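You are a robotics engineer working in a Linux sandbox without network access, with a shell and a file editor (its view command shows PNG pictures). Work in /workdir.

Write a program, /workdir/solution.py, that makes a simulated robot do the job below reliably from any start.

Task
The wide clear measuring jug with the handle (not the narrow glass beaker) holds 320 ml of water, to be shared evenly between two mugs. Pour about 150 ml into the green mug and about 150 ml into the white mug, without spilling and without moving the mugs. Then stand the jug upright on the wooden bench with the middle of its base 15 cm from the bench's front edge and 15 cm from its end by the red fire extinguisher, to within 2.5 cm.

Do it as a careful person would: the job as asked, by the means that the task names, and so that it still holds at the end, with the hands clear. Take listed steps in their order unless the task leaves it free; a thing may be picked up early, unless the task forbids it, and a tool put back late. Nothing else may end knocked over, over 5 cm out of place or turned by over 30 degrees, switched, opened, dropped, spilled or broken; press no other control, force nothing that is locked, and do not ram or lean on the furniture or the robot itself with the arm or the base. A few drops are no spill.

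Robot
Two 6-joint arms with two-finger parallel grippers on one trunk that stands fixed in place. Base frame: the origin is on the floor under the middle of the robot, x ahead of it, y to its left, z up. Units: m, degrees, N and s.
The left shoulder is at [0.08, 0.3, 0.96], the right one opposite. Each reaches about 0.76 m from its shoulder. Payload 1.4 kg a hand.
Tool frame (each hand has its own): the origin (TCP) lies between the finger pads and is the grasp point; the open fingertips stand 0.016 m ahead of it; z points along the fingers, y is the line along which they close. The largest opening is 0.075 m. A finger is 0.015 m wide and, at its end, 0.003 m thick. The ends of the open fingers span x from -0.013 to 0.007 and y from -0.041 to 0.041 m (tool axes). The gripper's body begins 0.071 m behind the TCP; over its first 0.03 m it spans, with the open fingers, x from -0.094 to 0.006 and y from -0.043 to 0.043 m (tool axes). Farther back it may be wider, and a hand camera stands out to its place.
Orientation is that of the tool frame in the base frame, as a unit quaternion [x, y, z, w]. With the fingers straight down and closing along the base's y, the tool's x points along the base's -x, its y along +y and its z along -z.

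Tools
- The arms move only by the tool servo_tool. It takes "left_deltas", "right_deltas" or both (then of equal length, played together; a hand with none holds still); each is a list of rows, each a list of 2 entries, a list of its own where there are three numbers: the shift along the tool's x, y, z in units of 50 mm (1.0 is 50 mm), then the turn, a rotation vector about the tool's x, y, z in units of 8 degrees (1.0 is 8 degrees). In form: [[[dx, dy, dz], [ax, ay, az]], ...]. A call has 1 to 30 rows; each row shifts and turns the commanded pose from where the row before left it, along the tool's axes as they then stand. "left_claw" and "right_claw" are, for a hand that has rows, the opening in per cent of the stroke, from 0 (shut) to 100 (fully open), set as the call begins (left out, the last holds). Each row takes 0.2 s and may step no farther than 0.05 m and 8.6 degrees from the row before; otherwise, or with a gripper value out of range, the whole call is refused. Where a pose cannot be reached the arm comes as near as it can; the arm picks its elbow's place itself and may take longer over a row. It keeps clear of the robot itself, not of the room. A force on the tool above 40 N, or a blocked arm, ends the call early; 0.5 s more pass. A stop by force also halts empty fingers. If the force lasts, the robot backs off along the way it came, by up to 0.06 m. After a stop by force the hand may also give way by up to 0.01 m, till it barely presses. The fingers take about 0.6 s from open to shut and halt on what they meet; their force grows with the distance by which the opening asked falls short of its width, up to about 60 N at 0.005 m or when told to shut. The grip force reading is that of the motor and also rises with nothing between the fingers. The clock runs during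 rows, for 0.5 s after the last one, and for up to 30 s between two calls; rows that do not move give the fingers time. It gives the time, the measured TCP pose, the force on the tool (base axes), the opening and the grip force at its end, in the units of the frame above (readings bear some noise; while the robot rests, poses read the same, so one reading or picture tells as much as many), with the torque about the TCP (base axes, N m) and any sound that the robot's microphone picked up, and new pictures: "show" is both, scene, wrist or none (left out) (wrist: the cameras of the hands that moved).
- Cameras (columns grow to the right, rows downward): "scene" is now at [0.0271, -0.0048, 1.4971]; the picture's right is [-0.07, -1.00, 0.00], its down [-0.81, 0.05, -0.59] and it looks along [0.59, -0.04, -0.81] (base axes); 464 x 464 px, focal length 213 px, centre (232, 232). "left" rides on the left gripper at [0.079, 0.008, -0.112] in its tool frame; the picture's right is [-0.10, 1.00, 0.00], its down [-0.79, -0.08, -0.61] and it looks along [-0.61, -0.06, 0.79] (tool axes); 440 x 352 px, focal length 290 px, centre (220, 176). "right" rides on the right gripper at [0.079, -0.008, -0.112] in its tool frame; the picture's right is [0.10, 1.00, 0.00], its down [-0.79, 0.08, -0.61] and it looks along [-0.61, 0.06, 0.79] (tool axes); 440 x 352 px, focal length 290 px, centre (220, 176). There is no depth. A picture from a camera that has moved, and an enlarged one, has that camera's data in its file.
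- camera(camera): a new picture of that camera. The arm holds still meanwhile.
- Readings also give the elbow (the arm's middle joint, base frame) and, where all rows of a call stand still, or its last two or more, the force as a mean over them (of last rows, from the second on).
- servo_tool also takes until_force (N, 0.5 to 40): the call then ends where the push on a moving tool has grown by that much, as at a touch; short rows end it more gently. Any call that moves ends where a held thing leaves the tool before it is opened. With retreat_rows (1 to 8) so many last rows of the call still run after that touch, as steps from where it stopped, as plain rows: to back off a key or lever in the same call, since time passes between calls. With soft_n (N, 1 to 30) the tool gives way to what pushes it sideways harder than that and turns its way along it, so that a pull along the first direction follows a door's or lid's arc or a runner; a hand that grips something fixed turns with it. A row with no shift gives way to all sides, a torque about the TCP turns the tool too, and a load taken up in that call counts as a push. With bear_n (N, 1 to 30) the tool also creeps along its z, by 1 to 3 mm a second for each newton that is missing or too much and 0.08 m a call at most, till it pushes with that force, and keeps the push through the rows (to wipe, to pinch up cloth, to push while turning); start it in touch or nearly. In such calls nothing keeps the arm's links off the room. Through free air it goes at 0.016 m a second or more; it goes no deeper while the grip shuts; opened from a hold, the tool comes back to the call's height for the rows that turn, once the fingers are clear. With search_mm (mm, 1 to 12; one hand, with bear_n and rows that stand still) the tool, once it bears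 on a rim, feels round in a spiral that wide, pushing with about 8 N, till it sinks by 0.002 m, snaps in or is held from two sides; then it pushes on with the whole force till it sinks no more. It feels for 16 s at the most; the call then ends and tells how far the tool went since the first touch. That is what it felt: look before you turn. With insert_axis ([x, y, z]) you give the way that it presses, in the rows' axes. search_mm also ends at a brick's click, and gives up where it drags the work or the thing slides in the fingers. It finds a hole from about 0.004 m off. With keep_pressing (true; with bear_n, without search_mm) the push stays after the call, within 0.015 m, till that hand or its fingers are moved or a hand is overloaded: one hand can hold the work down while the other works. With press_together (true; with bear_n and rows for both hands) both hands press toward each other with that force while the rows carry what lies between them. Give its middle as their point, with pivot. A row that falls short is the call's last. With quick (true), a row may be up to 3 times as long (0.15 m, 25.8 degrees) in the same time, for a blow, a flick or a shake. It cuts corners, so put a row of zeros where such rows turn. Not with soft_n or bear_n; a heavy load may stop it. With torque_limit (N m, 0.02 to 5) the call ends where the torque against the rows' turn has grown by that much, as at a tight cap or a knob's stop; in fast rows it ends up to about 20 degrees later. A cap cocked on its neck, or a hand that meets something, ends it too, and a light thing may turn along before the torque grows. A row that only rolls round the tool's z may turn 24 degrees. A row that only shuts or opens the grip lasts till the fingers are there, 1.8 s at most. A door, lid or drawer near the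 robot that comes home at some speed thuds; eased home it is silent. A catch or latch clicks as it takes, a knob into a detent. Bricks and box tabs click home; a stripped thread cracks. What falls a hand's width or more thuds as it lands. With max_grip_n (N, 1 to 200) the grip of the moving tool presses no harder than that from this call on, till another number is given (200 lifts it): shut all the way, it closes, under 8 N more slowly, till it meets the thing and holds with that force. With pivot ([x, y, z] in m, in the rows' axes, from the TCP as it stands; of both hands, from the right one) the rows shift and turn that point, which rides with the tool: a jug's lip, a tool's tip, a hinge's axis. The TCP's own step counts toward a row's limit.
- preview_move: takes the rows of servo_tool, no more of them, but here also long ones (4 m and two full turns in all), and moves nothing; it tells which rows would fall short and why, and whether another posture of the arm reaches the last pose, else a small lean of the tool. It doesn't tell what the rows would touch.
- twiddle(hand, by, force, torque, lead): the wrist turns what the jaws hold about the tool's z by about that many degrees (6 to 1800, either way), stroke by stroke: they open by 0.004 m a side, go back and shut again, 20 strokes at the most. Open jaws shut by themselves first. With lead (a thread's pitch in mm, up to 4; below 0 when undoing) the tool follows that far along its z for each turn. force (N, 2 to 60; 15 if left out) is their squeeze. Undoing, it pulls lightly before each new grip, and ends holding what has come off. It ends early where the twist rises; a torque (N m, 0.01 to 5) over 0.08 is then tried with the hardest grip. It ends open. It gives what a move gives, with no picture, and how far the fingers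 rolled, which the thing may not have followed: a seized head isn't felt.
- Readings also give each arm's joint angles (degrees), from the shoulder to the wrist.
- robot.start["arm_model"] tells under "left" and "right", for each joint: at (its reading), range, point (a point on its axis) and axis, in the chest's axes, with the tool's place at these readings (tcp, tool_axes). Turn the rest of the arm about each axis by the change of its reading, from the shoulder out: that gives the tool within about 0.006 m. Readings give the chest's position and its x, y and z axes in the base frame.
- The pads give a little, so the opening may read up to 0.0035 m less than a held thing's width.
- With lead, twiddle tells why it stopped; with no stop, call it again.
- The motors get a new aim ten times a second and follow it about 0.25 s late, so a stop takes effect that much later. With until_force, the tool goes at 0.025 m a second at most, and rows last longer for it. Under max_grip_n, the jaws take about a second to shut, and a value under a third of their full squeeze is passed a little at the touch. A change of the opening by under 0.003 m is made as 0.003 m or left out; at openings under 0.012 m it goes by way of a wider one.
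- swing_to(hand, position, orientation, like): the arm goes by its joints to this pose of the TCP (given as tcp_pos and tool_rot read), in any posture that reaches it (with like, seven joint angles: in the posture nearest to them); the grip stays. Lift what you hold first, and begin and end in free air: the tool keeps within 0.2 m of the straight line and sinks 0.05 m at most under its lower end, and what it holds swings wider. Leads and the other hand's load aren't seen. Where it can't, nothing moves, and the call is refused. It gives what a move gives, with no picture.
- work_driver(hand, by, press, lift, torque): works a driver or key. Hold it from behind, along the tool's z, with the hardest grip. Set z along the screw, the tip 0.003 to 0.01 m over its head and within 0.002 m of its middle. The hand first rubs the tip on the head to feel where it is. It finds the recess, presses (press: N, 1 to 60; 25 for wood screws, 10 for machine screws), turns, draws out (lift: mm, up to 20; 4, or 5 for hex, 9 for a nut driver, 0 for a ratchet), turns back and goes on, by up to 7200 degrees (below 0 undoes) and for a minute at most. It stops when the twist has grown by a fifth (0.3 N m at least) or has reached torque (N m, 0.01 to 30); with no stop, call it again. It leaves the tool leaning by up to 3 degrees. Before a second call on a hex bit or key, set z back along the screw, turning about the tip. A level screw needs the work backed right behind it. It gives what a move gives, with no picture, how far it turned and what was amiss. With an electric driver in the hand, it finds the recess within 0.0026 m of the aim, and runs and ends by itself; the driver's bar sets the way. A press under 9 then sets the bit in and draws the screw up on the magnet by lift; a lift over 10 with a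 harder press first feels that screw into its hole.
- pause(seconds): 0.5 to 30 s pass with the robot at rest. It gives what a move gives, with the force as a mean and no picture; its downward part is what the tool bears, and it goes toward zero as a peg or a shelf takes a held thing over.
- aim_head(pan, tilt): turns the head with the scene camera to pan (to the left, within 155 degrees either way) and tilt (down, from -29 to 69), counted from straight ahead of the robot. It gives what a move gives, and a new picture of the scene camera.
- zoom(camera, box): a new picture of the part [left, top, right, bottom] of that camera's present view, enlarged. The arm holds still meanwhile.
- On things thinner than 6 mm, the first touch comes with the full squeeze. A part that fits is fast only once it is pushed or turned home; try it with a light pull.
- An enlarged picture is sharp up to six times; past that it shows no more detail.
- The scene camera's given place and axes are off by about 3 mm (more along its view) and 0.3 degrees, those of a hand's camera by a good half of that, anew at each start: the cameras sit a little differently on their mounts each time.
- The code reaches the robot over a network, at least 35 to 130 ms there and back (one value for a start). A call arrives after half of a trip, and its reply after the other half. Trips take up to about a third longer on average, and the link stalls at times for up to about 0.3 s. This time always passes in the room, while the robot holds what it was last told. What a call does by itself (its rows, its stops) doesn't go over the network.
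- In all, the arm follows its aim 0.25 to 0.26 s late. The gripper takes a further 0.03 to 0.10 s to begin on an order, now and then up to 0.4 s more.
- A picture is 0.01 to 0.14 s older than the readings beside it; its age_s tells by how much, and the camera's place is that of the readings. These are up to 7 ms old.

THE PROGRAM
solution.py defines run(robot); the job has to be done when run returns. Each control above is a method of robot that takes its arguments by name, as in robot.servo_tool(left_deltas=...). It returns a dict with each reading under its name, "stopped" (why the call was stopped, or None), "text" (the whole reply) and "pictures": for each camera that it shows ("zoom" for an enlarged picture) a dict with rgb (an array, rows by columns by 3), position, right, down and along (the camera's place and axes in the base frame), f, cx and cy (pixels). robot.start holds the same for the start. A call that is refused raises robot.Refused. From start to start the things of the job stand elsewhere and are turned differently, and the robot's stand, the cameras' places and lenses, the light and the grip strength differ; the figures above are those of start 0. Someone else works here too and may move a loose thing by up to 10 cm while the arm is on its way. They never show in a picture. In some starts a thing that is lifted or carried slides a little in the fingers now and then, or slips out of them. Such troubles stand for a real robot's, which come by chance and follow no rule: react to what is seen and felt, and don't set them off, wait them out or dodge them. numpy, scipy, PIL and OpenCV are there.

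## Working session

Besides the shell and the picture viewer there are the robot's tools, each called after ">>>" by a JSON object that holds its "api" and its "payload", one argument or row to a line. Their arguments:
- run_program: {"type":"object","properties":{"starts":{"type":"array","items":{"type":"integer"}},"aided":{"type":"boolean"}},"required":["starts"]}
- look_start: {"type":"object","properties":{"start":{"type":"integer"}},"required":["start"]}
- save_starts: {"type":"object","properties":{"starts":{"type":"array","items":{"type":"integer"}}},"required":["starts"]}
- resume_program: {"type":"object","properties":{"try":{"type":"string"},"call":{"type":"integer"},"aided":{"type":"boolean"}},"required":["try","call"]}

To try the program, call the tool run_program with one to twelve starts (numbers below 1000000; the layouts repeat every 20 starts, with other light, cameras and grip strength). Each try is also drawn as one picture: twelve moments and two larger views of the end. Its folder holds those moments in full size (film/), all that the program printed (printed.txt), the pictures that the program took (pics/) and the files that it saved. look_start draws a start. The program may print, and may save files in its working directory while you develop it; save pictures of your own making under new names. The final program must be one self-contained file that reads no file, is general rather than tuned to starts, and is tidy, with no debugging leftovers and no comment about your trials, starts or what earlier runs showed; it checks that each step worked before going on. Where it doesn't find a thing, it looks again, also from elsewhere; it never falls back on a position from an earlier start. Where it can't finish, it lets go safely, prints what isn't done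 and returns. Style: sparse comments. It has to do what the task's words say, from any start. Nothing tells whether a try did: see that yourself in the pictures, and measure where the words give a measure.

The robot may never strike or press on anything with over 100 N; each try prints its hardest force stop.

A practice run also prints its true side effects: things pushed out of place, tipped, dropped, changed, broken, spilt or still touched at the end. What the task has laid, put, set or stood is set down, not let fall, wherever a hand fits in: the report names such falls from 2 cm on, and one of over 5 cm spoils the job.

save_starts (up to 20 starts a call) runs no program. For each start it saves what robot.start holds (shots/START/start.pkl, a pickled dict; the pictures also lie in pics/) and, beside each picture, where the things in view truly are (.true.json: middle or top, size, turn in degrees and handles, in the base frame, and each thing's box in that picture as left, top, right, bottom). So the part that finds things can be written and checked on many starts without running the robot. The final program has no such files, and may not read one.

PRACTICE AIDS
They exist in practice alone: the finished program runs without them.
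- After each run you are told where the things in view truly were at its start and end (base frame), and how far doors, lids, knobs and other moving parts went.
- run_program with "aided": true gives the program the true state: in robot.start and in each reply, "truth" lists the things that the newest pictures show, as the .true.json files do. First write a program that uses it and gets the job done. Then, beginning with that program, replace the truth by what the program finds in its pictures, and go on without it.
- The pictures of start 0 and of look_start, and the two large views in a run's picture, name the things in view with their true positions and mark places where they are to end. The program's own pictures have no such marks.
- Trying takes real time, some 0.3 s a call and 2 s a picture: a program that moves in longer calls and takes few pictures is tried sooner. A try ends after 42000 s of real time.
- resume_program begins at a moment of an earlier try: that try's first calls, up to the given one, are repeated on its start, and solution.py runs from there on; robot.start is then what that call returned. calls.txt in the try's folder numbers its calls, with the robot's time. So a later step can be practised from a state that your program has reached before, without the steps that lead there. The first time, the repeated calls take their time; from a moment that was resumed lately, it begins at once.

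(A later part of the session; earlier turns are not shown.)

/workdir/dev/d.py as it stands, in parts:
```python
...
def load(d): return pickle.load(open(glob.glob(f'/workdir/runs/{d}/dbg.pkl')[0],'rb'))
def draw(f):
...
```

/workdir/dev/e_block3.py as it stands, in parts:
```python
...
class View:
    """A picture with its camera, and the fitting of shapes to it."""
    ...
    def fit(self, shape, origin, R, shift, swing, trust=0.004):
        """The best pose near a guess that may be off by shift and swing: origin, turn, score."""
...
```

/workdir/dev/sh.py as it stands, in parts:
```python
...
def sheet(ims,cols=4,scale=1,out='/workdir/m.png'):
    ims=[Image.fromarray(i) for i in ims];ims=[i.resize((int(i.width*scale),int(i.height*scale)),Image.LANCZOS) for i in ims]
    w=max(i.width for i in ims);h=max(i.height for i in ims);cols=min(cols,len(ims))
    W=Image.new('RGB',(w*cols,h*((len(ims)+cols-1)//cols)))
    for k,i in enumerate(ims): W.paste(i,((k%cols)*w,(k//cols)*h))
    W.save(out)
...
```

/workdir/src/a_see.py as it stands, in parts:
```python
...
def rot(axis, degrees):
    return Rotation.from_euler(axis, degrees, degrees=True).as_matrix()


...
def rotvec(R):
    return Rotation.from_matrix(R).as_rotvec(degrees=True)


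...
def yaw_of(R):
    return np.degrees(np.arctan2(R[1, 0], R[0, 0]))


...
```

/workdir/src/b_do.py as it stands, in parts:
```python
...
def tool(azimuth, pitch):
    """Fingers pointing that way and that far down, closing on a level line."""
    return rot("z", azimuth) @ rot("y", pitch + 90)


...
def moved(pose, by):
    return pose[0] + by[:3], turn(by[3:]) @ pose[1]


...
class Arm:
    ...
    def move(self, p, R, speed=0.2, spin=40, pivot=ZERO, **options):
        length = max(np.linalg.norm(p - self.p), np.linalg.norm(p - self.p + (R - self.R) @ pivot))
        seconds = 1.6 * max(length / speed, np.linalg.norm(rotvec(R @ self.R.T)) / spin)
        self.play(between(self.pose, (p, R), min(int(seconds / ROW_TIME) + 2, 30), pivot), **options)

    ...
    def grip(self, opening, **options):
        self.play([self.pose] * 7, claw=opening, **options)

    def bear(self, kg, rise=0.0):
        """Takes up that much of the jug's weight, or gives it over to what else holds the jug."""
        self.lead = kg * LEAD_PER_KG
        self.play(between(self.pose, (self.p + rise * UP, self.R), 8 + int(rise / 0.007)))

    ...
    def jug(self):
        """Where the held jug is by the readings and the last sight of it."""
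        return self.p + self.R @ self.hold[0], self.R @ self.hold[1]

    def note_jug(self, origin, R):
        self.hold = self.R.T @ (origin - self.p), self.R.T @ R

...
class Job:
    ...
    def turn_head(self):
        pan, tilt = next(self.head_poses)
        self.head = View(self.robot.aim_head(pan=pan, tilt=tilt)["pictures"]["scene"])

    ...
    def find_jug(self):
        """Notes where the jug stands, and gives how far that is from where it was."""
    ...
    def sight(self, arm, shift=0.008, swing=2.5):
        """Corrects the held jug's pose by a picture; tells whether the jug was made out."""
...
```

View /workdir/m.png

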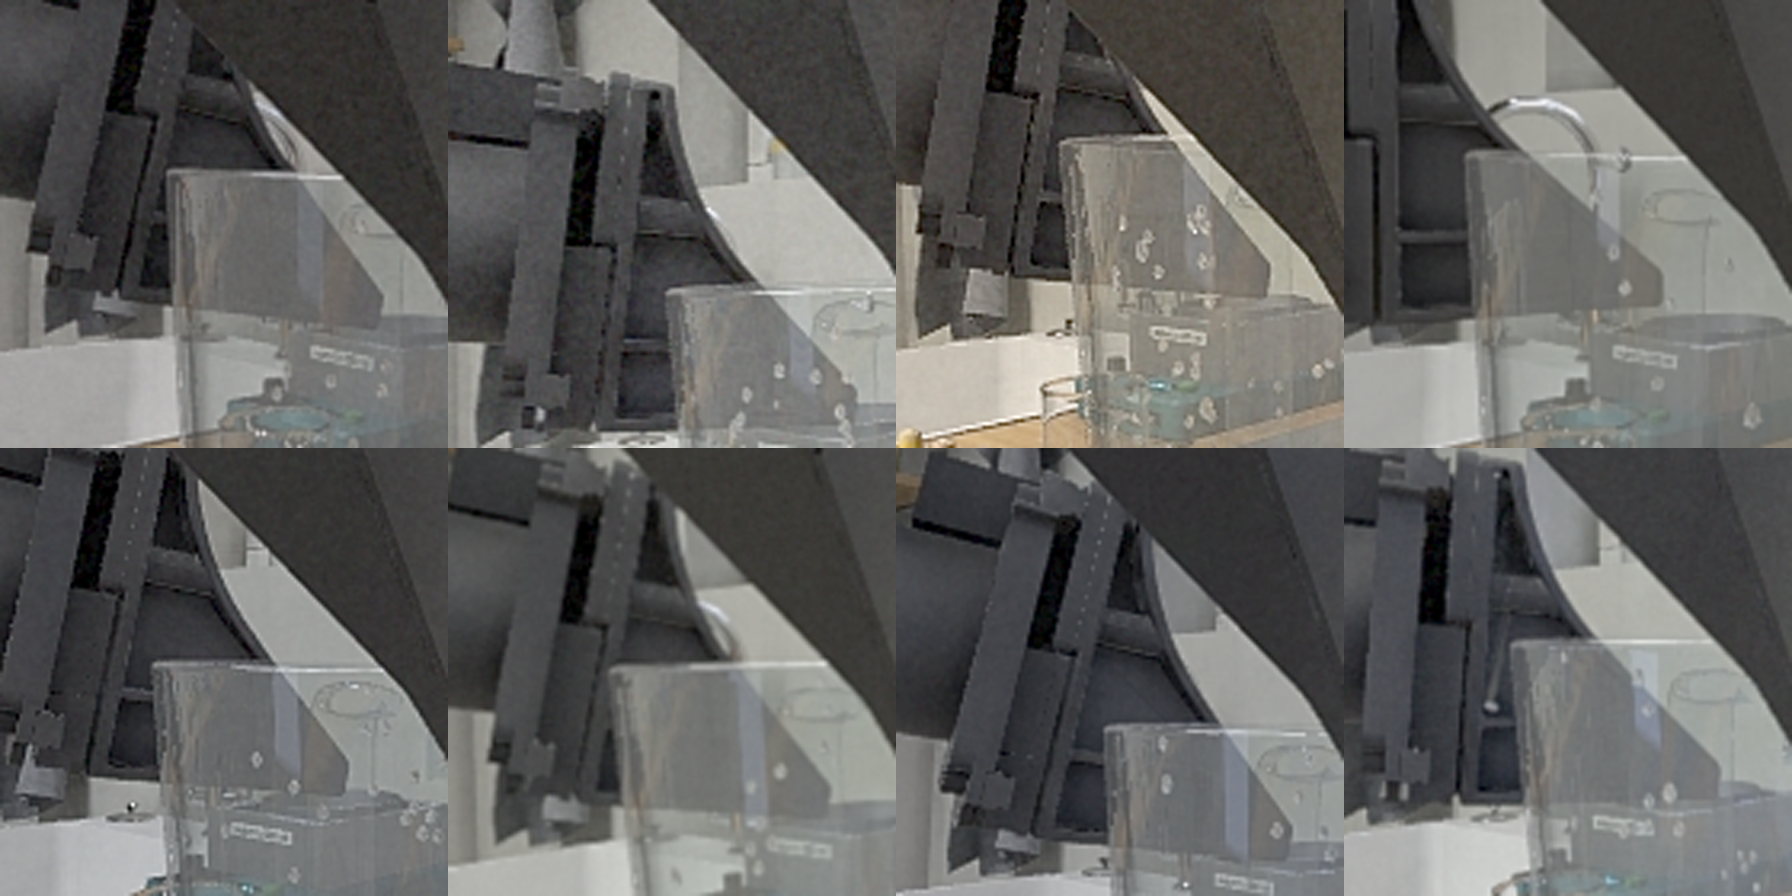

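```bash
cd /workdir
cat src/a_see.py src/b_do.py > solution.py; cat >> solution.py <<'E'

np.set_printoptions(precision=1, suppress=True, linewidth=200)
def run(robot):
    j=Job(robot);j.turn_head();j.stand=np.array([.6154,.2677,.8586]),rot('z',.7);arm=j.left
    err=np.array([.0096,-.0034,-.0191,-.8,2.3,0])
    def show(tag,want):
        j.find_jug();o,R=j.stand
        print(tag,'err',(arm.p-want[0])*1000,'handle',(o+R@[0,.0955,.1])*1000,'base',o*1000,'yaw %.1f'%yaw_of(R),'w',arm.width)
    for z in (.106,.092):
        o,R=j.stand
        for x in (-.035,-.012,-.002,.006,.014,.022):
            want=moved((o+R@[x,.0955,z],R@tool(0,10)),-err)
            (arm.reach if x<-.03 else arm.move)(*want,.05)
            if x>-.03: show('z %.3f x %.3f'%(z,x),want)
        robot.camera(camera='left')
        if z>.1: arm.move(arm.p-[.05,0,0],arm.R,.06)
    want=moved((j.stand[0]+j.stand[1]@[.012,.0955,.092],j.stand[1]@tool(0,10)),-err);arm.move(*want,.05);show('back',want)
    arm.grip(0);show('gripped',want);robot.camera(camera='left')
    arm.note_jug(*j.stand);arm.bear(.52,.055);o,R=arm.jug();print('lifted',o*1000,rotvec(R),arm.lead*[1e3,1e3,1e3,1,1,1]);j.sight(arm);o,R=arm.jug();print('seen',o*1000,rotvec(R),arm.width);robot.camera(camera='left')
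E
```

```text
(no output)
```

>>> {"api": "resume_program", "payload": {
  "try": "012_start22",
  "call": 22,
  "aided": true
}}

```text
start 22: the program ran to its end; ended at 81 s after 35 calls; force stops 0; side effects: beaker is still touched; jug is still touched; picture: runs/016_start22/film.png
truly, at the start (base frame, m): measuring jug middle [0.615, 0.284, 0.932], turned 90.0 degrees; mug middle [0.59, 0.118, 0.907], turned 90.0 degrees; mug middle [0.592, -0.026, 0.907], turned -31.0 degrees; wash bench top [0.79, 0.21, 0.86], turned -90.0 degrees; lab beaker middle [0.58, 0.45, 0.907], turned 90.0 degrees; nozzle rig hood middle [0.789, 0.371, 1.051], turned to -0.0 degrees (shut 0.0, open 100.0); kettle switch middle [0.803, -0.127, 0.898], turned to 0.0 degrees (shut 0.0, open 14.0)
truly, at the end (base frame, m): measuring jug middle [0.672, 0.274, 0.985], turned 58.0 degrees; mug middle [0.59, 0.118, 0.907], turned 90.0 degrees; mug middle [0.592, -0.026, 0.907], turned -31.0 degrees; wash bench top [0.79, 0.21, 0.86], turned -90.0 degrees; nozzle rig hood middle [0.789, 0.371, 1.051], turned to -0.0 degrees (shut 0.0, open 100.0); lab beaker middle [0.589, 0.461, 0.907], turned 96.0 degrees; nozzle rig middle [0.84, 0.3, 0.949], turned -90.0 degrees; nozzle rig pump button middle [0.755, 0.16, 0.877], slid to -0.0 (shut 0.0, open 0.004); teaspoon middle [0.66, 0.55, 0.867], turned -180.0 degrees; spray nozzle middle [0.56, 0.58, 0.875], turned 90.0 degrees; ultrasonic bath middle [0.84, 0.65, 0.915], turned -90.0 degrees; ultrasonic bath timer dial middle [0.751, 0.705, 0.911], turned to 0.0 degrees (shut 0.0, open 90.0); nozzle rig cord middle [1.051, 0.183, 0.914]; nozzle rig plug middle [1.088, 0.18, 1.061], turned -90.0 degrees
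truly, parts that move: nozzle rig hood turns from 0 (shut) to 100 (open) degrees: -0 at the start, -0 to -0 on the way, -0 at the end; kettle switch turns from 0 (shut) to 14 (open) degrees: 0 at the start, 0 to 0 on the way, 0 at the end; ultrasonic bath timer dial turns from 0 (shut) to 90 (open) degrees: 0 at the start, 0 to 0 on the way, 0 at the end; nozzle rig pump button slides from 0 (shut) to 4 (open) mm: -0 at the start, -0 to -0 on the way, -0 at the end
z 0.106 x -0.012 err [-0.4 -1.  -0.5] handle [613.8 362.8 959. ] base [614.8 267.3 859. ] yaw 0.6 w 0.0296
z 0.106 x -0.002 err [-0.5  0.6 -1.5] handle [619.1 363.8 958.7] base [616.3 268.4 858.7] yaw -1.7 w 0.0296
z 0.106 x 0.006 err [-1.   0.6 -3.7] handle [626.3 364.2 958.9] base [617.9 269.  858.9] yaw -5.1 w 0.0296
z 0.106 x 0.014 err [-1.   1.  -3.3] handle [636.5 364.5 959.4] base [620.3 270.4 859.4] yaw -9.8 w 0.0296
z 0.106 x 0.022 err [ 0.1  0.9 -1.9] handle [649.5 363.9 959.4] base [623.7 271.9 859.4] yaw -15.7 w 0.0296
z 0.092 x -0.012 err [-0.9  2.1  1.5] handle [650.1 364.7 958.8] base [624.4 272.7 858.8] yaw -15.6 w 0.0296
z 0.092 x -0.002 err [-1.   0.9 -0.9] handle [650.3 364.7 958.8] base [624.5 272.7 858.8] yaw -15.6 w 0.0296
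z 0.092 x 0.006 err [ 0.5  1.4 -4.1] handle [657.2 364.1 958.7] base [626.6 273.6 858.7] yaw -18.7 w 0.0296
z 0.092 x 0.014 err [-1.4  0.6 -2.5] handle [665.4 362.3 958.9] base [629.2 273.9 858.9] yaw -22.3 w 0.0296
z 0.092 x 0.022 err [-0.6  1.4 -0.1] handle [677.3 358.1 959.2] base [632.7 273.7 859.2] yaw -27.8 w 0.0296
back err [ 2.7 -3.   2.6] handle [703.5 344.4 958.4] base [642.2 271.2 858.4] yaw -40.0 w 0.0296
gripped err [ 2.3 -5.6  6.2] handle [697.1 342.5 960.5] base [644.  263.1 860.5] yaw -33.8 w 0.0099
lifted [663.7 259.4 917.2] [ -0.9  -3.6 -32.8] [-4.5 -4.3 61.9 -0.6 -7.3 -0.9]
seen [667.6 261.4 910.6] [  1.5  -2.6 -32.2] 0.0097
```

```bash
cd /workdir && ls runs/016_start22/pics | grep left && cat > dev/h1.py <<'E'
import sys,json,glob;sys.path[:0]=['/workdir/dev','/workdir/src']
from d import *
np.set_printoptions(precision=1,suppress=True,linewidth=200)
def tool(a,p): return rot('z',a)@rot('y',p+90)
CAM=np.array([.079,.008,-.112])
def intool(path):
    j=json.load(open(path[:-4]+'.json'));rgb=cv2.imread(path)[:,:,::-1]
    A=np.array([[-0.10,1.00,0.00],[-0.79,-0.08,-0.61],[-0.61,-0.06,0.79]]);u,s,vt=np.linalg.svd(A);A=u@vt
    return dict(rgb=rgb,position=CAM,right=A[0],down=A[1],along=A[2],f=j['f'],cx=j['cx'],cy=j['cy'])
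ims=[]
for p,z in zip(sorted(glob.glob('runs/016_start22/pics/*left.png'))[-4:]+sorted(glob.glob('runs/013_start29/pics/*left.png')),(.106,.092,.092,.092,.106,.106)):
    pic=intool(p);v=View(pic);R=tool(0,10).T;o=-R@[-.003,.0955,z]
    f=v.fit(jug_lines,o,R,.006,3,.01);T=f[1].T
    print(p,'%.2f'%f[2],'tcp in jug',-T@f[0]*1000,rotvec(T@tool(0,10).T))
    ims.append(draw(dict(pic=pic,fit=f,shape='jug_lines',n=0)))
sheet(ims,3,1.3)
E
python3 dev/h1.py
```

```text
043_left.json
043_left.png
060_left.json
060_left.png
066_left.json
066_left.png
070_left.json
070_left.png
runs/016_start22/pics/043_left.png 0.34 tcp in jug [  1.5  94.  103.5] [1.3 1.4 1.8]
runs/016_start22/pics/060_left.png 0.53 tcp in jug [  7.3 102.8 101.9] [2.1 5.4 3.4]
runs/016_start22/pics/066_left.png 0.65 tcp in jug [-7.7 94.7 97. ] [-2.4 -3.6  5.3]
runs/016_start22/pics/070_left.png 0.64 tcp in jug [ -4.7  95.1 100.4] [-2.1 -2.5  3.1]
runs/013_start29/pics/044_left.png 0.60 tcp in jug [ -4.1  93.5 104.9] [-1.9  1.   3.6]
runs/013_start29/pics/096_left.png 0.55 tcp in jug [ -5.7  93.6 102.5] [-2.2 -1.1  3.6]
```

View /workdir/m.png

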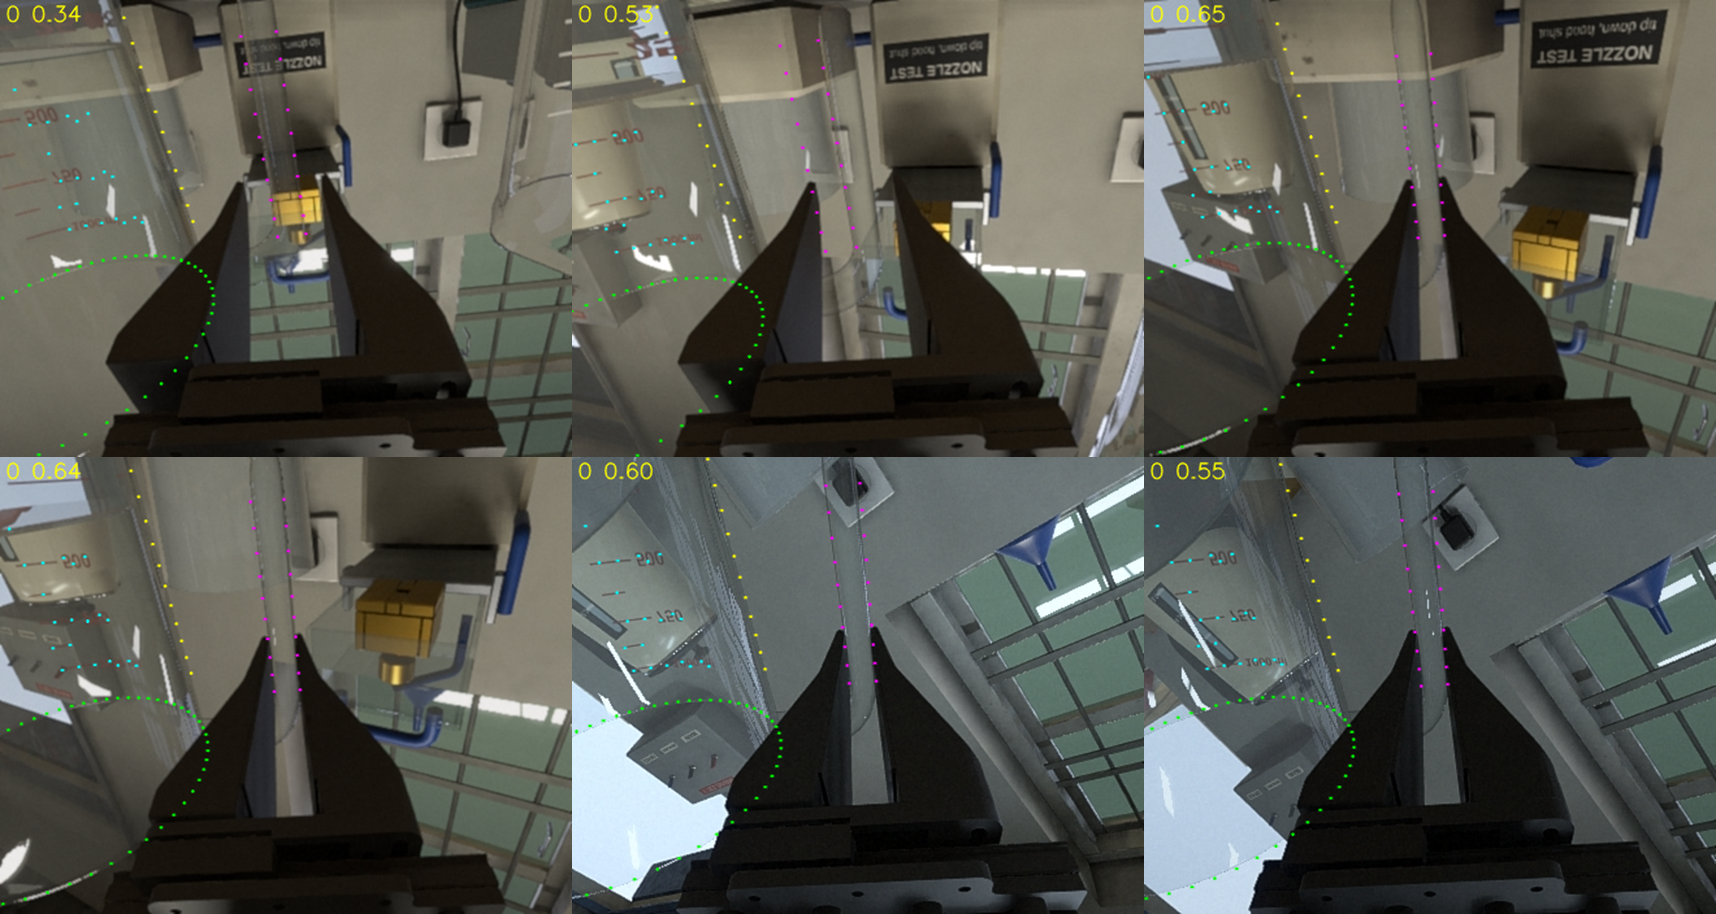

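```bash
cd /workdir && ls && cat build.sh && wc -l src/*.py && cat src/b_do.py
```

```text
build.sh
dev
kin.py
m.png
m1.png
m2.png
mont.py
pics
runs
shots
show.py
solution.py
src
start0
cd /workdir; cat src/a_see.py src/b_do.py > solution.py; [ "$1" = dev ] && cat dev/harness.py >> solution.py; python3 -c "import ast;ast.parse(open('solution.py').read())"
  322 src/a_see.py
  500 src/b_do.py
  822 total


# ---- Arms

ROW_TIME = 0.2
# The arms are soft: under a load the command has to lead the tool by a shift and a turn.
LEAD_PER_KG = np.array([0.014, -0.007, 0.12, -5, -20, 0])
JUG_KG = 0.2


def tool(azimuth, pitch):
    """Fingers pointing that way and that far down, closing on a level line."""
    return rot("z", azimuth) @ rot("y", pitch + 90)


def eased(rows):
    return (1 - np.cos(np.pi * np.arange(1, rows + 1) / rows)) / 2


def apart(a, b):
    return np.linalg.norm((a - b)[:2])


def offset(start, end):
    return np.r_[end[0] - start[0], rotvec(end[1] @ start[1].T)]


def moved(pose, by):
    return pose[0] + by[:3], turn(by[3:]) @ pose[1]


def between(start, end, rows, pivot=ZERO):
    """Tool poses that take the pivot along a straight line."""
    start, end = ((p + R @ pivot, R) for p, R in (start, end))
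    path = [moved(start, offset(start, end) * t) for t in eased(rows)]
    return [(p - R @ pivot, R) for p, R in path]


class Arm:
    def __init__(self, robot, side, park):
        self.robot, self.side, self.park = robot, side, park
        self.read(robot.start)
        self.note_empty()

    def read(self, reply):
        self.p = np.array(reply[self.side + "_tcp_pos"], float)
        self.R = Rotation.from_quat(reply[self.side + "_tool_rot"]).as_matrix()
        self.pose, self.width = (self.p, self.R), reply[self.side + "_width"]

    def note_empty(self):
        self.hold, self.command, self.lead = None, self.pose, np.zeros(6)

    def play(self, poses, claw=None, **options):
        """One pose to a row; over the first rows the command takes up the lead that is wanted."""
        lead, (p, R), rows = offset(self.pose, self.command), self.command, []
        for pose, t in itertools.zip_longest(poses, eased(min(len(poses), 8)), fillvalue=1):
            next_p, next_R = moved(pose, lead + (self.lead - lead) * t)
            rows.append([(R.T @ (next_p - p) / 0.05).tolist(), (rotvec(R.T @ next_R) / 8).tolist()])
            p, R = next_p, next_R
        options[self.side + "_deltas"] = rows
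        if claw is not None:
            options[self.side + "_claw"] = claw
        reply = self.robot.servo_tool(**options)
        self.read(reply)
        stopped = reply["stopped"]
        if self.hold and self.width < 0.0012:
            self.note_empty()
            raise Trouble("the jug slipped out of the %s hand" % self.side)
        if stopped:
            # A stop takes the lead away, and the load pulls the arm down by most of it.
            self.command = moved(self.pose, 0.7 * self.lead)
            if not (self.hold and "blocked" in stopped and apart(self.p, poses[-1][0]) < 0.025):
                raise Trouble(stopped)
        elif any("out of reach" in key for key in reply):
            self.command = moved(self.pose, self.lead)
            raise Trouble("a place was out of the %s hand's reach" % self.side)
        else:
            self.command, self.lead = (p, R), offset(self.pose, (p, R))

    def move(self, p, R, speed=0.2, spin=40, pivot=ZERO, **options):
        length = max(np.linalg.norm(p - self.p), np.linalg.norm(p - self.p + (R - self.R) @ pivot))
        seconds = 1.6 * max(length / speed, np.linalg.norm(rotvec(R @ self.R.T)) / spin)
        self.play(between(self.pose, (p, R), min(int(seconds / ROW_TIME) + 2, 30), pivot), **options)

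    def reach(self, p, R, speed=0.2, **options):
        """Moves, and makes up for what the arm fell short by."""
        for _ in range(3):
            self.move(p, R, speed, **options)
            if np.linalg.norm(self.p - p) < 0.002:
                break

    def grip(self, opening, **options):
        self.play([self.pose] * 7, claw=opening, **options)

    def bear(self, kg, rise=0.0):
        """Takes up that much of the jug's weight, or gives it over to what else holds the jug."""
        self.lead = kg * LEAD_PER_KG
        self.play(between(self.pose, (self.p + rise * UP, self.R), 8 + int(rise / 0.007)))

    def let_go(self):
        """Opens the fingers and draws them back: off the handle, or up from the rim."""
        if self.hold:
            self.bear(0)
        self.hold = None
        self.grip(45)
        away = -self.R[:, 2] if self.side == "left" else 0.7 * UP - 0.4 * self.R[:, 2]
        self.reach(self.p + 0.075 * away, self.R, 0.06)

    def withdraw(self):
        self.move(*self.park, speed=0.25)
        self.note_empty()

    def jug(self):
        """Where the held jug is by the readings and the last sight of it."""
        return self.p + self.R @ self.hold[0], self.R @ self.hold[1]

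    def note_jug(self, origin, R):
        self.hold = self.R.T @ (origin - self.p), self.R.T @ R

    def pose_for(self, point, place, R):
        """The tool's pose that brings a point of the held jug to a place, with the jug turned so."""
        turned = R @ self.hold[1].T
        return place - R @ point - turned @ self.hold[0], turned

    def carry(self, point, place, R, speed=0.08, spin=16):
        self.move(*self.pose_for(point, place, R), speed, spin, self.hold[0] + self.hold[1] @ point)


# ---- The job

FILL, SHARE = 320, 150
BENCH_GUESS = 0.86
HEAD_POSES = (0, 48), (-12, 42), (12, 52)
HANDLE_GRIP = np.array([0.015, 0.0955, 0.104])
RIM_GRIP = np.array([0.006, -0.057, 0.125]), rot("x", 3.7) @ tool(0, 38)
LEFT_AT_TILT = np.array([[400, 320, 245, 170, 131, 85, 47, 23, 12, 3],
                         [52.7, 58, 63, 68.3, 71.3, 75, 78.5, 81.2, 83, 85.5]])
AFTERFLOW = 22


def tilt_leaving(ml):
    return np.interp(-ml, -LEFT_AT_TILT[0], LEFT_AT_TILT[1])


class Job:
    def __init__(self, robot):
        self.robot = robot
        self.left = Arm(robot, "left", (np.array([0.36, 0.36, 1.04]), tool(5, 20)))
        self.right = Arm(robot, "right", (np.array([0.28, -0.58, 1.05]), tool(-50, 30)))
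        self.bench, self.mugs, self.stand, self.goal = BENCH_GUESS, {}, None, None
        self.water, self.due, self.placed = {"green": 0, "white": 0}, ["green", "white"], False
        self.head_poses, self.troubles = itertools.cycle(HEAD_POSES), 0

    # Looking

    def turn_head(self):
        pan, tilt = next(self.head_poses)
        self.head = View(self.robot.aim_head(pan=pan, tilt=tilt)["pictures"]["scene"])

    def search(self, finder, what):
        """Looks for something, and again with the head turned."""
        for _ in HEAD_POSES:
            found = finder()
            if found is not None:
                return found
            self.turn_head()
        raise Trouble(what + " was not found")

    def look(self, point, half_width):
        """An enlarged picture that takes in so much to each side of a point."""
        size = len(self.head.rgb)
        depth = (point - self.head.position) @ self.head.axes[2]
        half = int(np.clip(self.head.f * half_width / depth, size / 12 + 1, size / 2))
        u, v = (int(c) for c in np.clip(self.head.project(point), half, size - half))
        box = [u - half, v - half, u + half, v + half]
        return View(self.robot.zoom(camera="scene", box=box)["pictures"]["zoom"])

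    def overview(self):
        return self.look(np.array([0.6, 0.0, self.bench]), 0.56)

    def find_mug(self, colour):
        """Notes where the mug stands, and gives the picture of it."""
        def guesses():
            if colour in self.mugs:
                yield self.mugs[colour]
            yield from self.overview().likely_places(mug_lines, self.bench, colour)

        def finder():
            for guess in guesses():
                view = self.look(guess + 0.06 * UP, 0.14)
                place, _, score = view.fit(mug_lines, guess, np.eye(3), 0.01, 0.01)
                if score > 0.5 and view.mug_colour(colour, place[None])[0] > 0.4:
                    self.mugs[colour] = place
                    return view

        return self.search(finder, "the %s mug" % colour)

    def find_jug(self):
        """Notes where the jug stands, and gives how far that is from where it was."""
        def guesses():
            if self.stand:
                yield *self.stand, 8
            yaw = yaw_of(self.stand[1]) if self.stand else 0
            for place in self.overview().likely_places(jug_lines, self.bench):
                yield place, rot("z", yaw), 25

        def finder():
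            for place, R, swing in guesses():
                view = self.look(place + 0.07 * UP, 0.15)
                origin, R, score = view.fit(jug_lines, place, R, [0.01, 0.01, 0.003], [0.3, 0.3, swing])
                if score > 1.0:
                    return origin, rot("z", yaw_of(R))

        before, self.stand = self.stand, self.search(finder, "the standing jug")
        return apart(before[0], self.stand[0]) if before else 0

    def find_goal(self):
        def finder():
            rough = self.overview().rough_corner(self.bench)
            if rough is not None:
                return self.look(rough + [0.12, 0.12, 0], 0.26).bench_edges(rough)

        front, end = self.search(finder, "the bench's corner")
        xy = np.linalg.solve([[1, -front[0]], [-end[0], 1]], [front[1] + 0.15, end[1] + 0.15])
        self.goal = np.r_[xy, self.bench]

    def survey(self):
        self.left.withdraw()
        self.right.withdraw()
        self.turn_head()
        for colour in self.due:
            self.find_mug(colour)
        self.bench = np.mean([mug[2] for mug in self.mugs.values()])
        self.find_jug()
        self.find_goal()

    def sight(self, arm, shift=0.008, swing=2.5):
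        """Corrects the held jug's pose by a picture; tells whether the jug was made out."""
        origin, R = arm.jug()
        view = self.look(origin + R @ [0, -0.02, 0.09], 0.15)
        near = view.fit(jug_lines, origin, R, shift, swing, 0.01)
        if near[2] < 0.9:
            far = view.fit(jug_lines, origin, R, 0.02, 8)
            near = far if far[2] > max(near[2] + 0.15, 0.6) else near
        if near[2] > 0.45:
            arm.note_jug(*near[:2])
        return near[2] > 0.45

    def insist(self, arm):
        self.search(lambda: self.sight(arm, 0.012, 3.5) or None, "the jug in the hand")

    def hand_error(self, arm, origin, R, point, error):
        """The motion from the tool's read pose to its true one, by its camera's sight of the jug."""
        view = View(self.robot.camera(camera=arm.side)["pictures"][arm.side])
        back = turn(-error[3:])
        guess = arm.p + back @ (origin - arm.p - error[:3]), back @ R
        seen, seen_R, score = view.fit(jug_lines, *guess, 0.012, [3, 3, 2], 0.008)
        if score < 0.45:
            return error
        # A round jug shows how it leans, but hardly how it is turned.
        lean = np.degrees(np.cross(seen_R[:, 2], R[:, 2]))
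        return np.r_[origin + R @ point + turn(lean) @ (arm.p - seen - seen_R @ point) - arm.p, lean]

    # Taking the jug

    def take_by_handle(self):
        arm, error = self.left, np.zeros(6)

        def go(back, up, pitch, speed):
            origin, R = self.stand
            pose = origin + R @ (HANDLE_GRIP + [-back, 0, up]), R @ tool(0, pitch)
            arm.reach(*moved(pose, -error), speed, claw=40)

        for back, up, pitch in ((0.13, 0.03, 30), (0.09, 0.0, 10), (0.056, 0.0, 10)):
            go(back, up, pitch, 0.12)
            if self.find_jug() > 0.01:
                arm.move(arm.p - 0.05 * arm.R[:, 2], arm.R, 0.1)
                return
            if back > 0.06:
                error = self.hand_error(arm, *self.stand, HANDLE_GRIP, error)
        go(0, 0, 10, 0.05)
        arm.grip(0)
        if not 0.007 < arm.width < 0.014:
            raise Trouble("the jug's handle was missed")
        arm.note_jug(*self.stand)
        arm.bear(JUG_KG + (FILL - sum(self.water.values())) / 1000, 0.055)
        self.insist(arm)

    def take_by_rim(self, origin, R, azimuth):
        """Pinches the wall on the right of a hand that points along the azimuth."""
        arm, error, side = self.right, np.zeros(6), rot("z", azimuth)
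        middle = RIM_GRIP[0] * UP

        def go(back, up, speed):
            place = origin + R @ middle + side @ (RIM_GRIP[0] - middle + [-back, 0, up])
            arm.reach(*moved((place, side @ RIM_GRIP[1]), -error), speed, claw=80)

        for back in (0.12, 0.085):
            go(back, 0.06, 0.15)
            error = self.hand_error(arm, origin, R, middle, error)
        go(0.024, 0.06, 0.1)
        go(0, 0, 0.05)
        arm.grip(0, max_grip_n=35)
        if not 0.003 < arm.width < 0.0105 + 0.001 * self.troubles:
            raise Trouble("the jug's rim was missed")
        arm.note_jug(origin, R)

    def hand_over(self):
        left, right, R = self.left, self.right, rot("z", -30)
        if left.jug()[0][0] > 0.5:
            self.raise_jug()
            left.carry(ZERO, np.array([0.50, 0.02, self.bench + 0.14]), R, 0.1, 25)
        for _ in range(2):
            left.carry(ZERO, np.array([0.38, 0.0, self.bench + 0.1]), R, 0.1, 25)
            self.insist(left)
        right.move(np.array([0.30, -0.28, 1.14]), tool(10, 38), 0.25, claw=80)
        self.take_by_rim(*left.jug(), 30)
        right.bear(JUG_KG)
        left.let_go()
        left.withdraw()

    def take_from_bench(self):
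        """With the right hand, clear of spout and handle."""
        arm, (origin, R) = self.right, self.stand
        azimuth = max((0, 15, -15, 30, -30, 45), key=lambda a: min(abs(np.sin(np.radians(a - yaw_of(R)))), 0.7))
        arm.move(np.r_[0.36, origin[1] - 0.1, self.bench + 0.24], tool(azimuth, 38), 0.25, claw=80)
        self.take_by_rim(origin, R, azimuth)
        arm.bear(JUG_KG, 0.025)

    # Pouring

    def raise_jug(self):
        """Lifts the jug in the left hand clear of the mugs, wherever they stand."""
        origin, R = self.left.jug()
        rise = self.bench + MUG_HEIGHT + 0.03 - np.min((origin + JUG_SKIN @ R.T)[:, 2])
        if rise > 0.005:
            self.left.carry(ZERO, origin + rise * UP, R)

    def lip_place(self, colour, R, gap):
        """The lowest place of the lip over a mug that keeps the jug clear of mugs and bench."""
        mug, skin = self.mugs[colour], (JUG_SKIN - LIP) @ R.T
        behind, height = np.cross(UP, R[:, 0]), 0.02
        for _ in range(2):
            lip = mug + behind * (0.014 + 0.2 * min(height, 0.055))
            room = np.full(len(skin), 0.015 - MUG_HEIGHT)
            for other in self.mugs.values():
                out = np.linalg.norm((lip + skin - other)[:, :2], axis=1)
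                room = np.maximum(room, np.interp(out, [0.046, 0.085, 0.11], [0, -0.027, -0.095]))
            height = np.max(room - skin[:, 2]) + gap
        return lip + (MUG_HEIGHT + height) * UP

    def pouring_pose(self, colour, tilt, gap):
        mug = self.mugs[colour]
        yaw = np.clip(np.degrees(np.arctan2(mug[1] - 0.3, mug[0] - 0.06)) + 12, -30, -5)
        R = rot("z", yaw) @ rot("x", tilt)
        return LIP, self.lip_place(colour, R, gap), R

    def tip(self, colour, remainder):
        """Dips the lip to the mug, pours down to the remainder and rises again.

        It is all one call, since a loaded arm may sag where a call ends."""
        arm = self.left
        tilts = tilt_leaving(remainder + SHARE * (1 - np.sin(np.linspace(0, np.pi / 2, 16))))
        flow = [arm.pose_for(*self.pouring_pose(colour, tilt, 0.012)) for tilt in tilts]
        after = arm.pose_for(*self.pouring_pose(colour, tilts[-1] - 12, 0.04))
        arm.play(between(arm.pose, flow[0], 8) + flow[1:] + flow[-1:] + between(flow[-1], after, 6))

    def pour(self):
        """Pours a little short, reads the level in the mug and tops it up."""
        arm, colour = self.left, self.due[0]
        content = FILL - sum(self.water.values())
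        self.raise_jug()
        for name in self.mugs:
            self.find_mug(name)
        mug = self.mugs[colour]
        # The fuller the jug, the more room it is given to sag and to slop.
        for short, gap in ((21, 0.062), (13, 0.055)):
            room = content / FILL
            arm.carry(*self.pouring_pose(colour, tilt_leaving(content) - 3 - (short - 3) * room, 0.01 + (gap - 0.01) * room))
            self.insist(arm)
            self.find_mug(colour)
            if apart(mug, self.mugs[colour]) > 0.01:
                return
        margin = 12 if len(self.due) > 1 else -2
        lead, remainder = arm.lead, content + self.water[colour] - SHARE + margin
        for afterflow in (AFTERFLOW, AFTERFLOW / 2, 0):
            arm.lead = lead
            self.tip(colour, remainder)
            self.robot.pause(seconds=1.0)
            ml = self.find_mug(colour).water_in(self.mugs[colour])
            # A line below about 110 ml is hidden by the mug's near wall.
            self.water[colour] = ml or max(self.water[colour] + 35, 110)
            if self.water[colour] > SHARE - 8:
                break
            if apart(mug, self.mugs[colour]) > 0.01:
                return
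            remainder -= SHARE + 1 - self.water[colour] - afterflow
        self.due.remove(colour)

    # Setting down

    def put_down(self, arm, place):
        R = rot("z", yaw_of(arm.jug()[1]))
        for way in ([-0.03, 0, 0.06], [0, 0, 0.025]):
            arm.carry(ZERO, place + way, R, 0.12, 25)
            self.sight(arm, 0.012, 3)
        for _ in range(5):
            gap = arm.jug()[0][2] - self.bench
            if gap < 0.003:
                break
            arm.carry(ZERO, place + max(gap - 0.012, -0.003) * UP, R, 0.04)
        self.stand = place, R
        arm.let_go()
        arm.withdraw()

    def deliver(self):
        """Takes the jug in the right hand past the mugs and stands it at its place."""
        arm, height = self.right, self.bench + 0.125
        self.insist(arm)
        origin, R = arm.jug()
        if abs(origin[1] - self.goal[1]) > 0.04:
            x, yaw = min(origin[0], 0.55), yaw_of(R)
            arm.carry(ZERO, np.r_[x, origin[1], height], rot("z", yaw))
            azimuth = np.degrees(np.arctan2(arm.R[1, 2], arm.R[0, 2]))
            arm.carry(ZERO, np.r_[x + 0.02, self.goal[1], height], rot("z", yaw - azimuth), 0.15, 30)
        self.put_down(arm, self.goal)

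    def put_back(self):
        """Stands the jug in the left hand where it was taken from."""
        place, R = self.stand
        self.raise_jug()
        self.left.carry(ZERO, place + 0.14 * UP, R)
        self.put_down(self.left, place)

    # The whole

    def step(self):
        """Does what comes next from the state that things are in."""
        if self.goal is None:
            self.survey()
        elif self.right.hold:
            self.deliver()
        elif self.left.hold and self.due:
            self.pour()
        elif self.left.hold:
            self.hand_over()
        else:
            self.find_jug()
            if self.due or self.stand[0][1] > 0.05:
                self.take_by_handle()
            elif apart(self.stand[0], self.goal) > 0.014 + 0.002 * self.troubles:
                self.take_from_bench()
            else:
                self.placed = True

    def recover(self):
        """Takes a tipped jug up and back from the brink, and free hands away."""
        left, right = self.left, self.right
        if left.hold and tilt_of(left.jug()[1]) > 20:
            origin, R = left.jug()
            left.carry(LIP, origin + R @ LIP + 0.06 * UP, R @ rot("x", -15))
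        for arm, free in ((right, not right.hold), (left, right.hold or not left.hold)):
            if free and apart(arm.p, arm.park[0]) > 0.02:
                arm.let_go()
                arm.withdraw()

    def attempt(self, action, *args):
        try:
            action(*args)
            return True
        except (Trouble, self.robot.Refused) as trouble:
            print("Trouble:", trouble)
            self.troubles += 1
            return False

    def do(self):
        for _ in range(24):
            if self.placed or self.troubles > 5:
                break
            if not self.attempt(self.step):
                self.attempt(self.recover)
        for _ in range(3):
            if self.right.hold:
                self.attempt(self.put_down, self.right, self.goal)
            elif self.left.hold:
                self.attempt(self.put_back)
        self.report()

    def report(self):
        for colour, ml in self.water.items():
            done = colour not in self.due and abs(ml - SHARE) < 20
            print("%s: the %s mug holds about %d ml." % ("Done" if done else "Not done", colour, ml))
        if self.placed:
            print("Done: the jug stands %.0f mm from its place." % (1000 * apart(self.stand[0], self.goal)))
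        else:
            print("Not done: the jug was not seen standing at its place.")


def run(robot):
    Job(robot).do()
```

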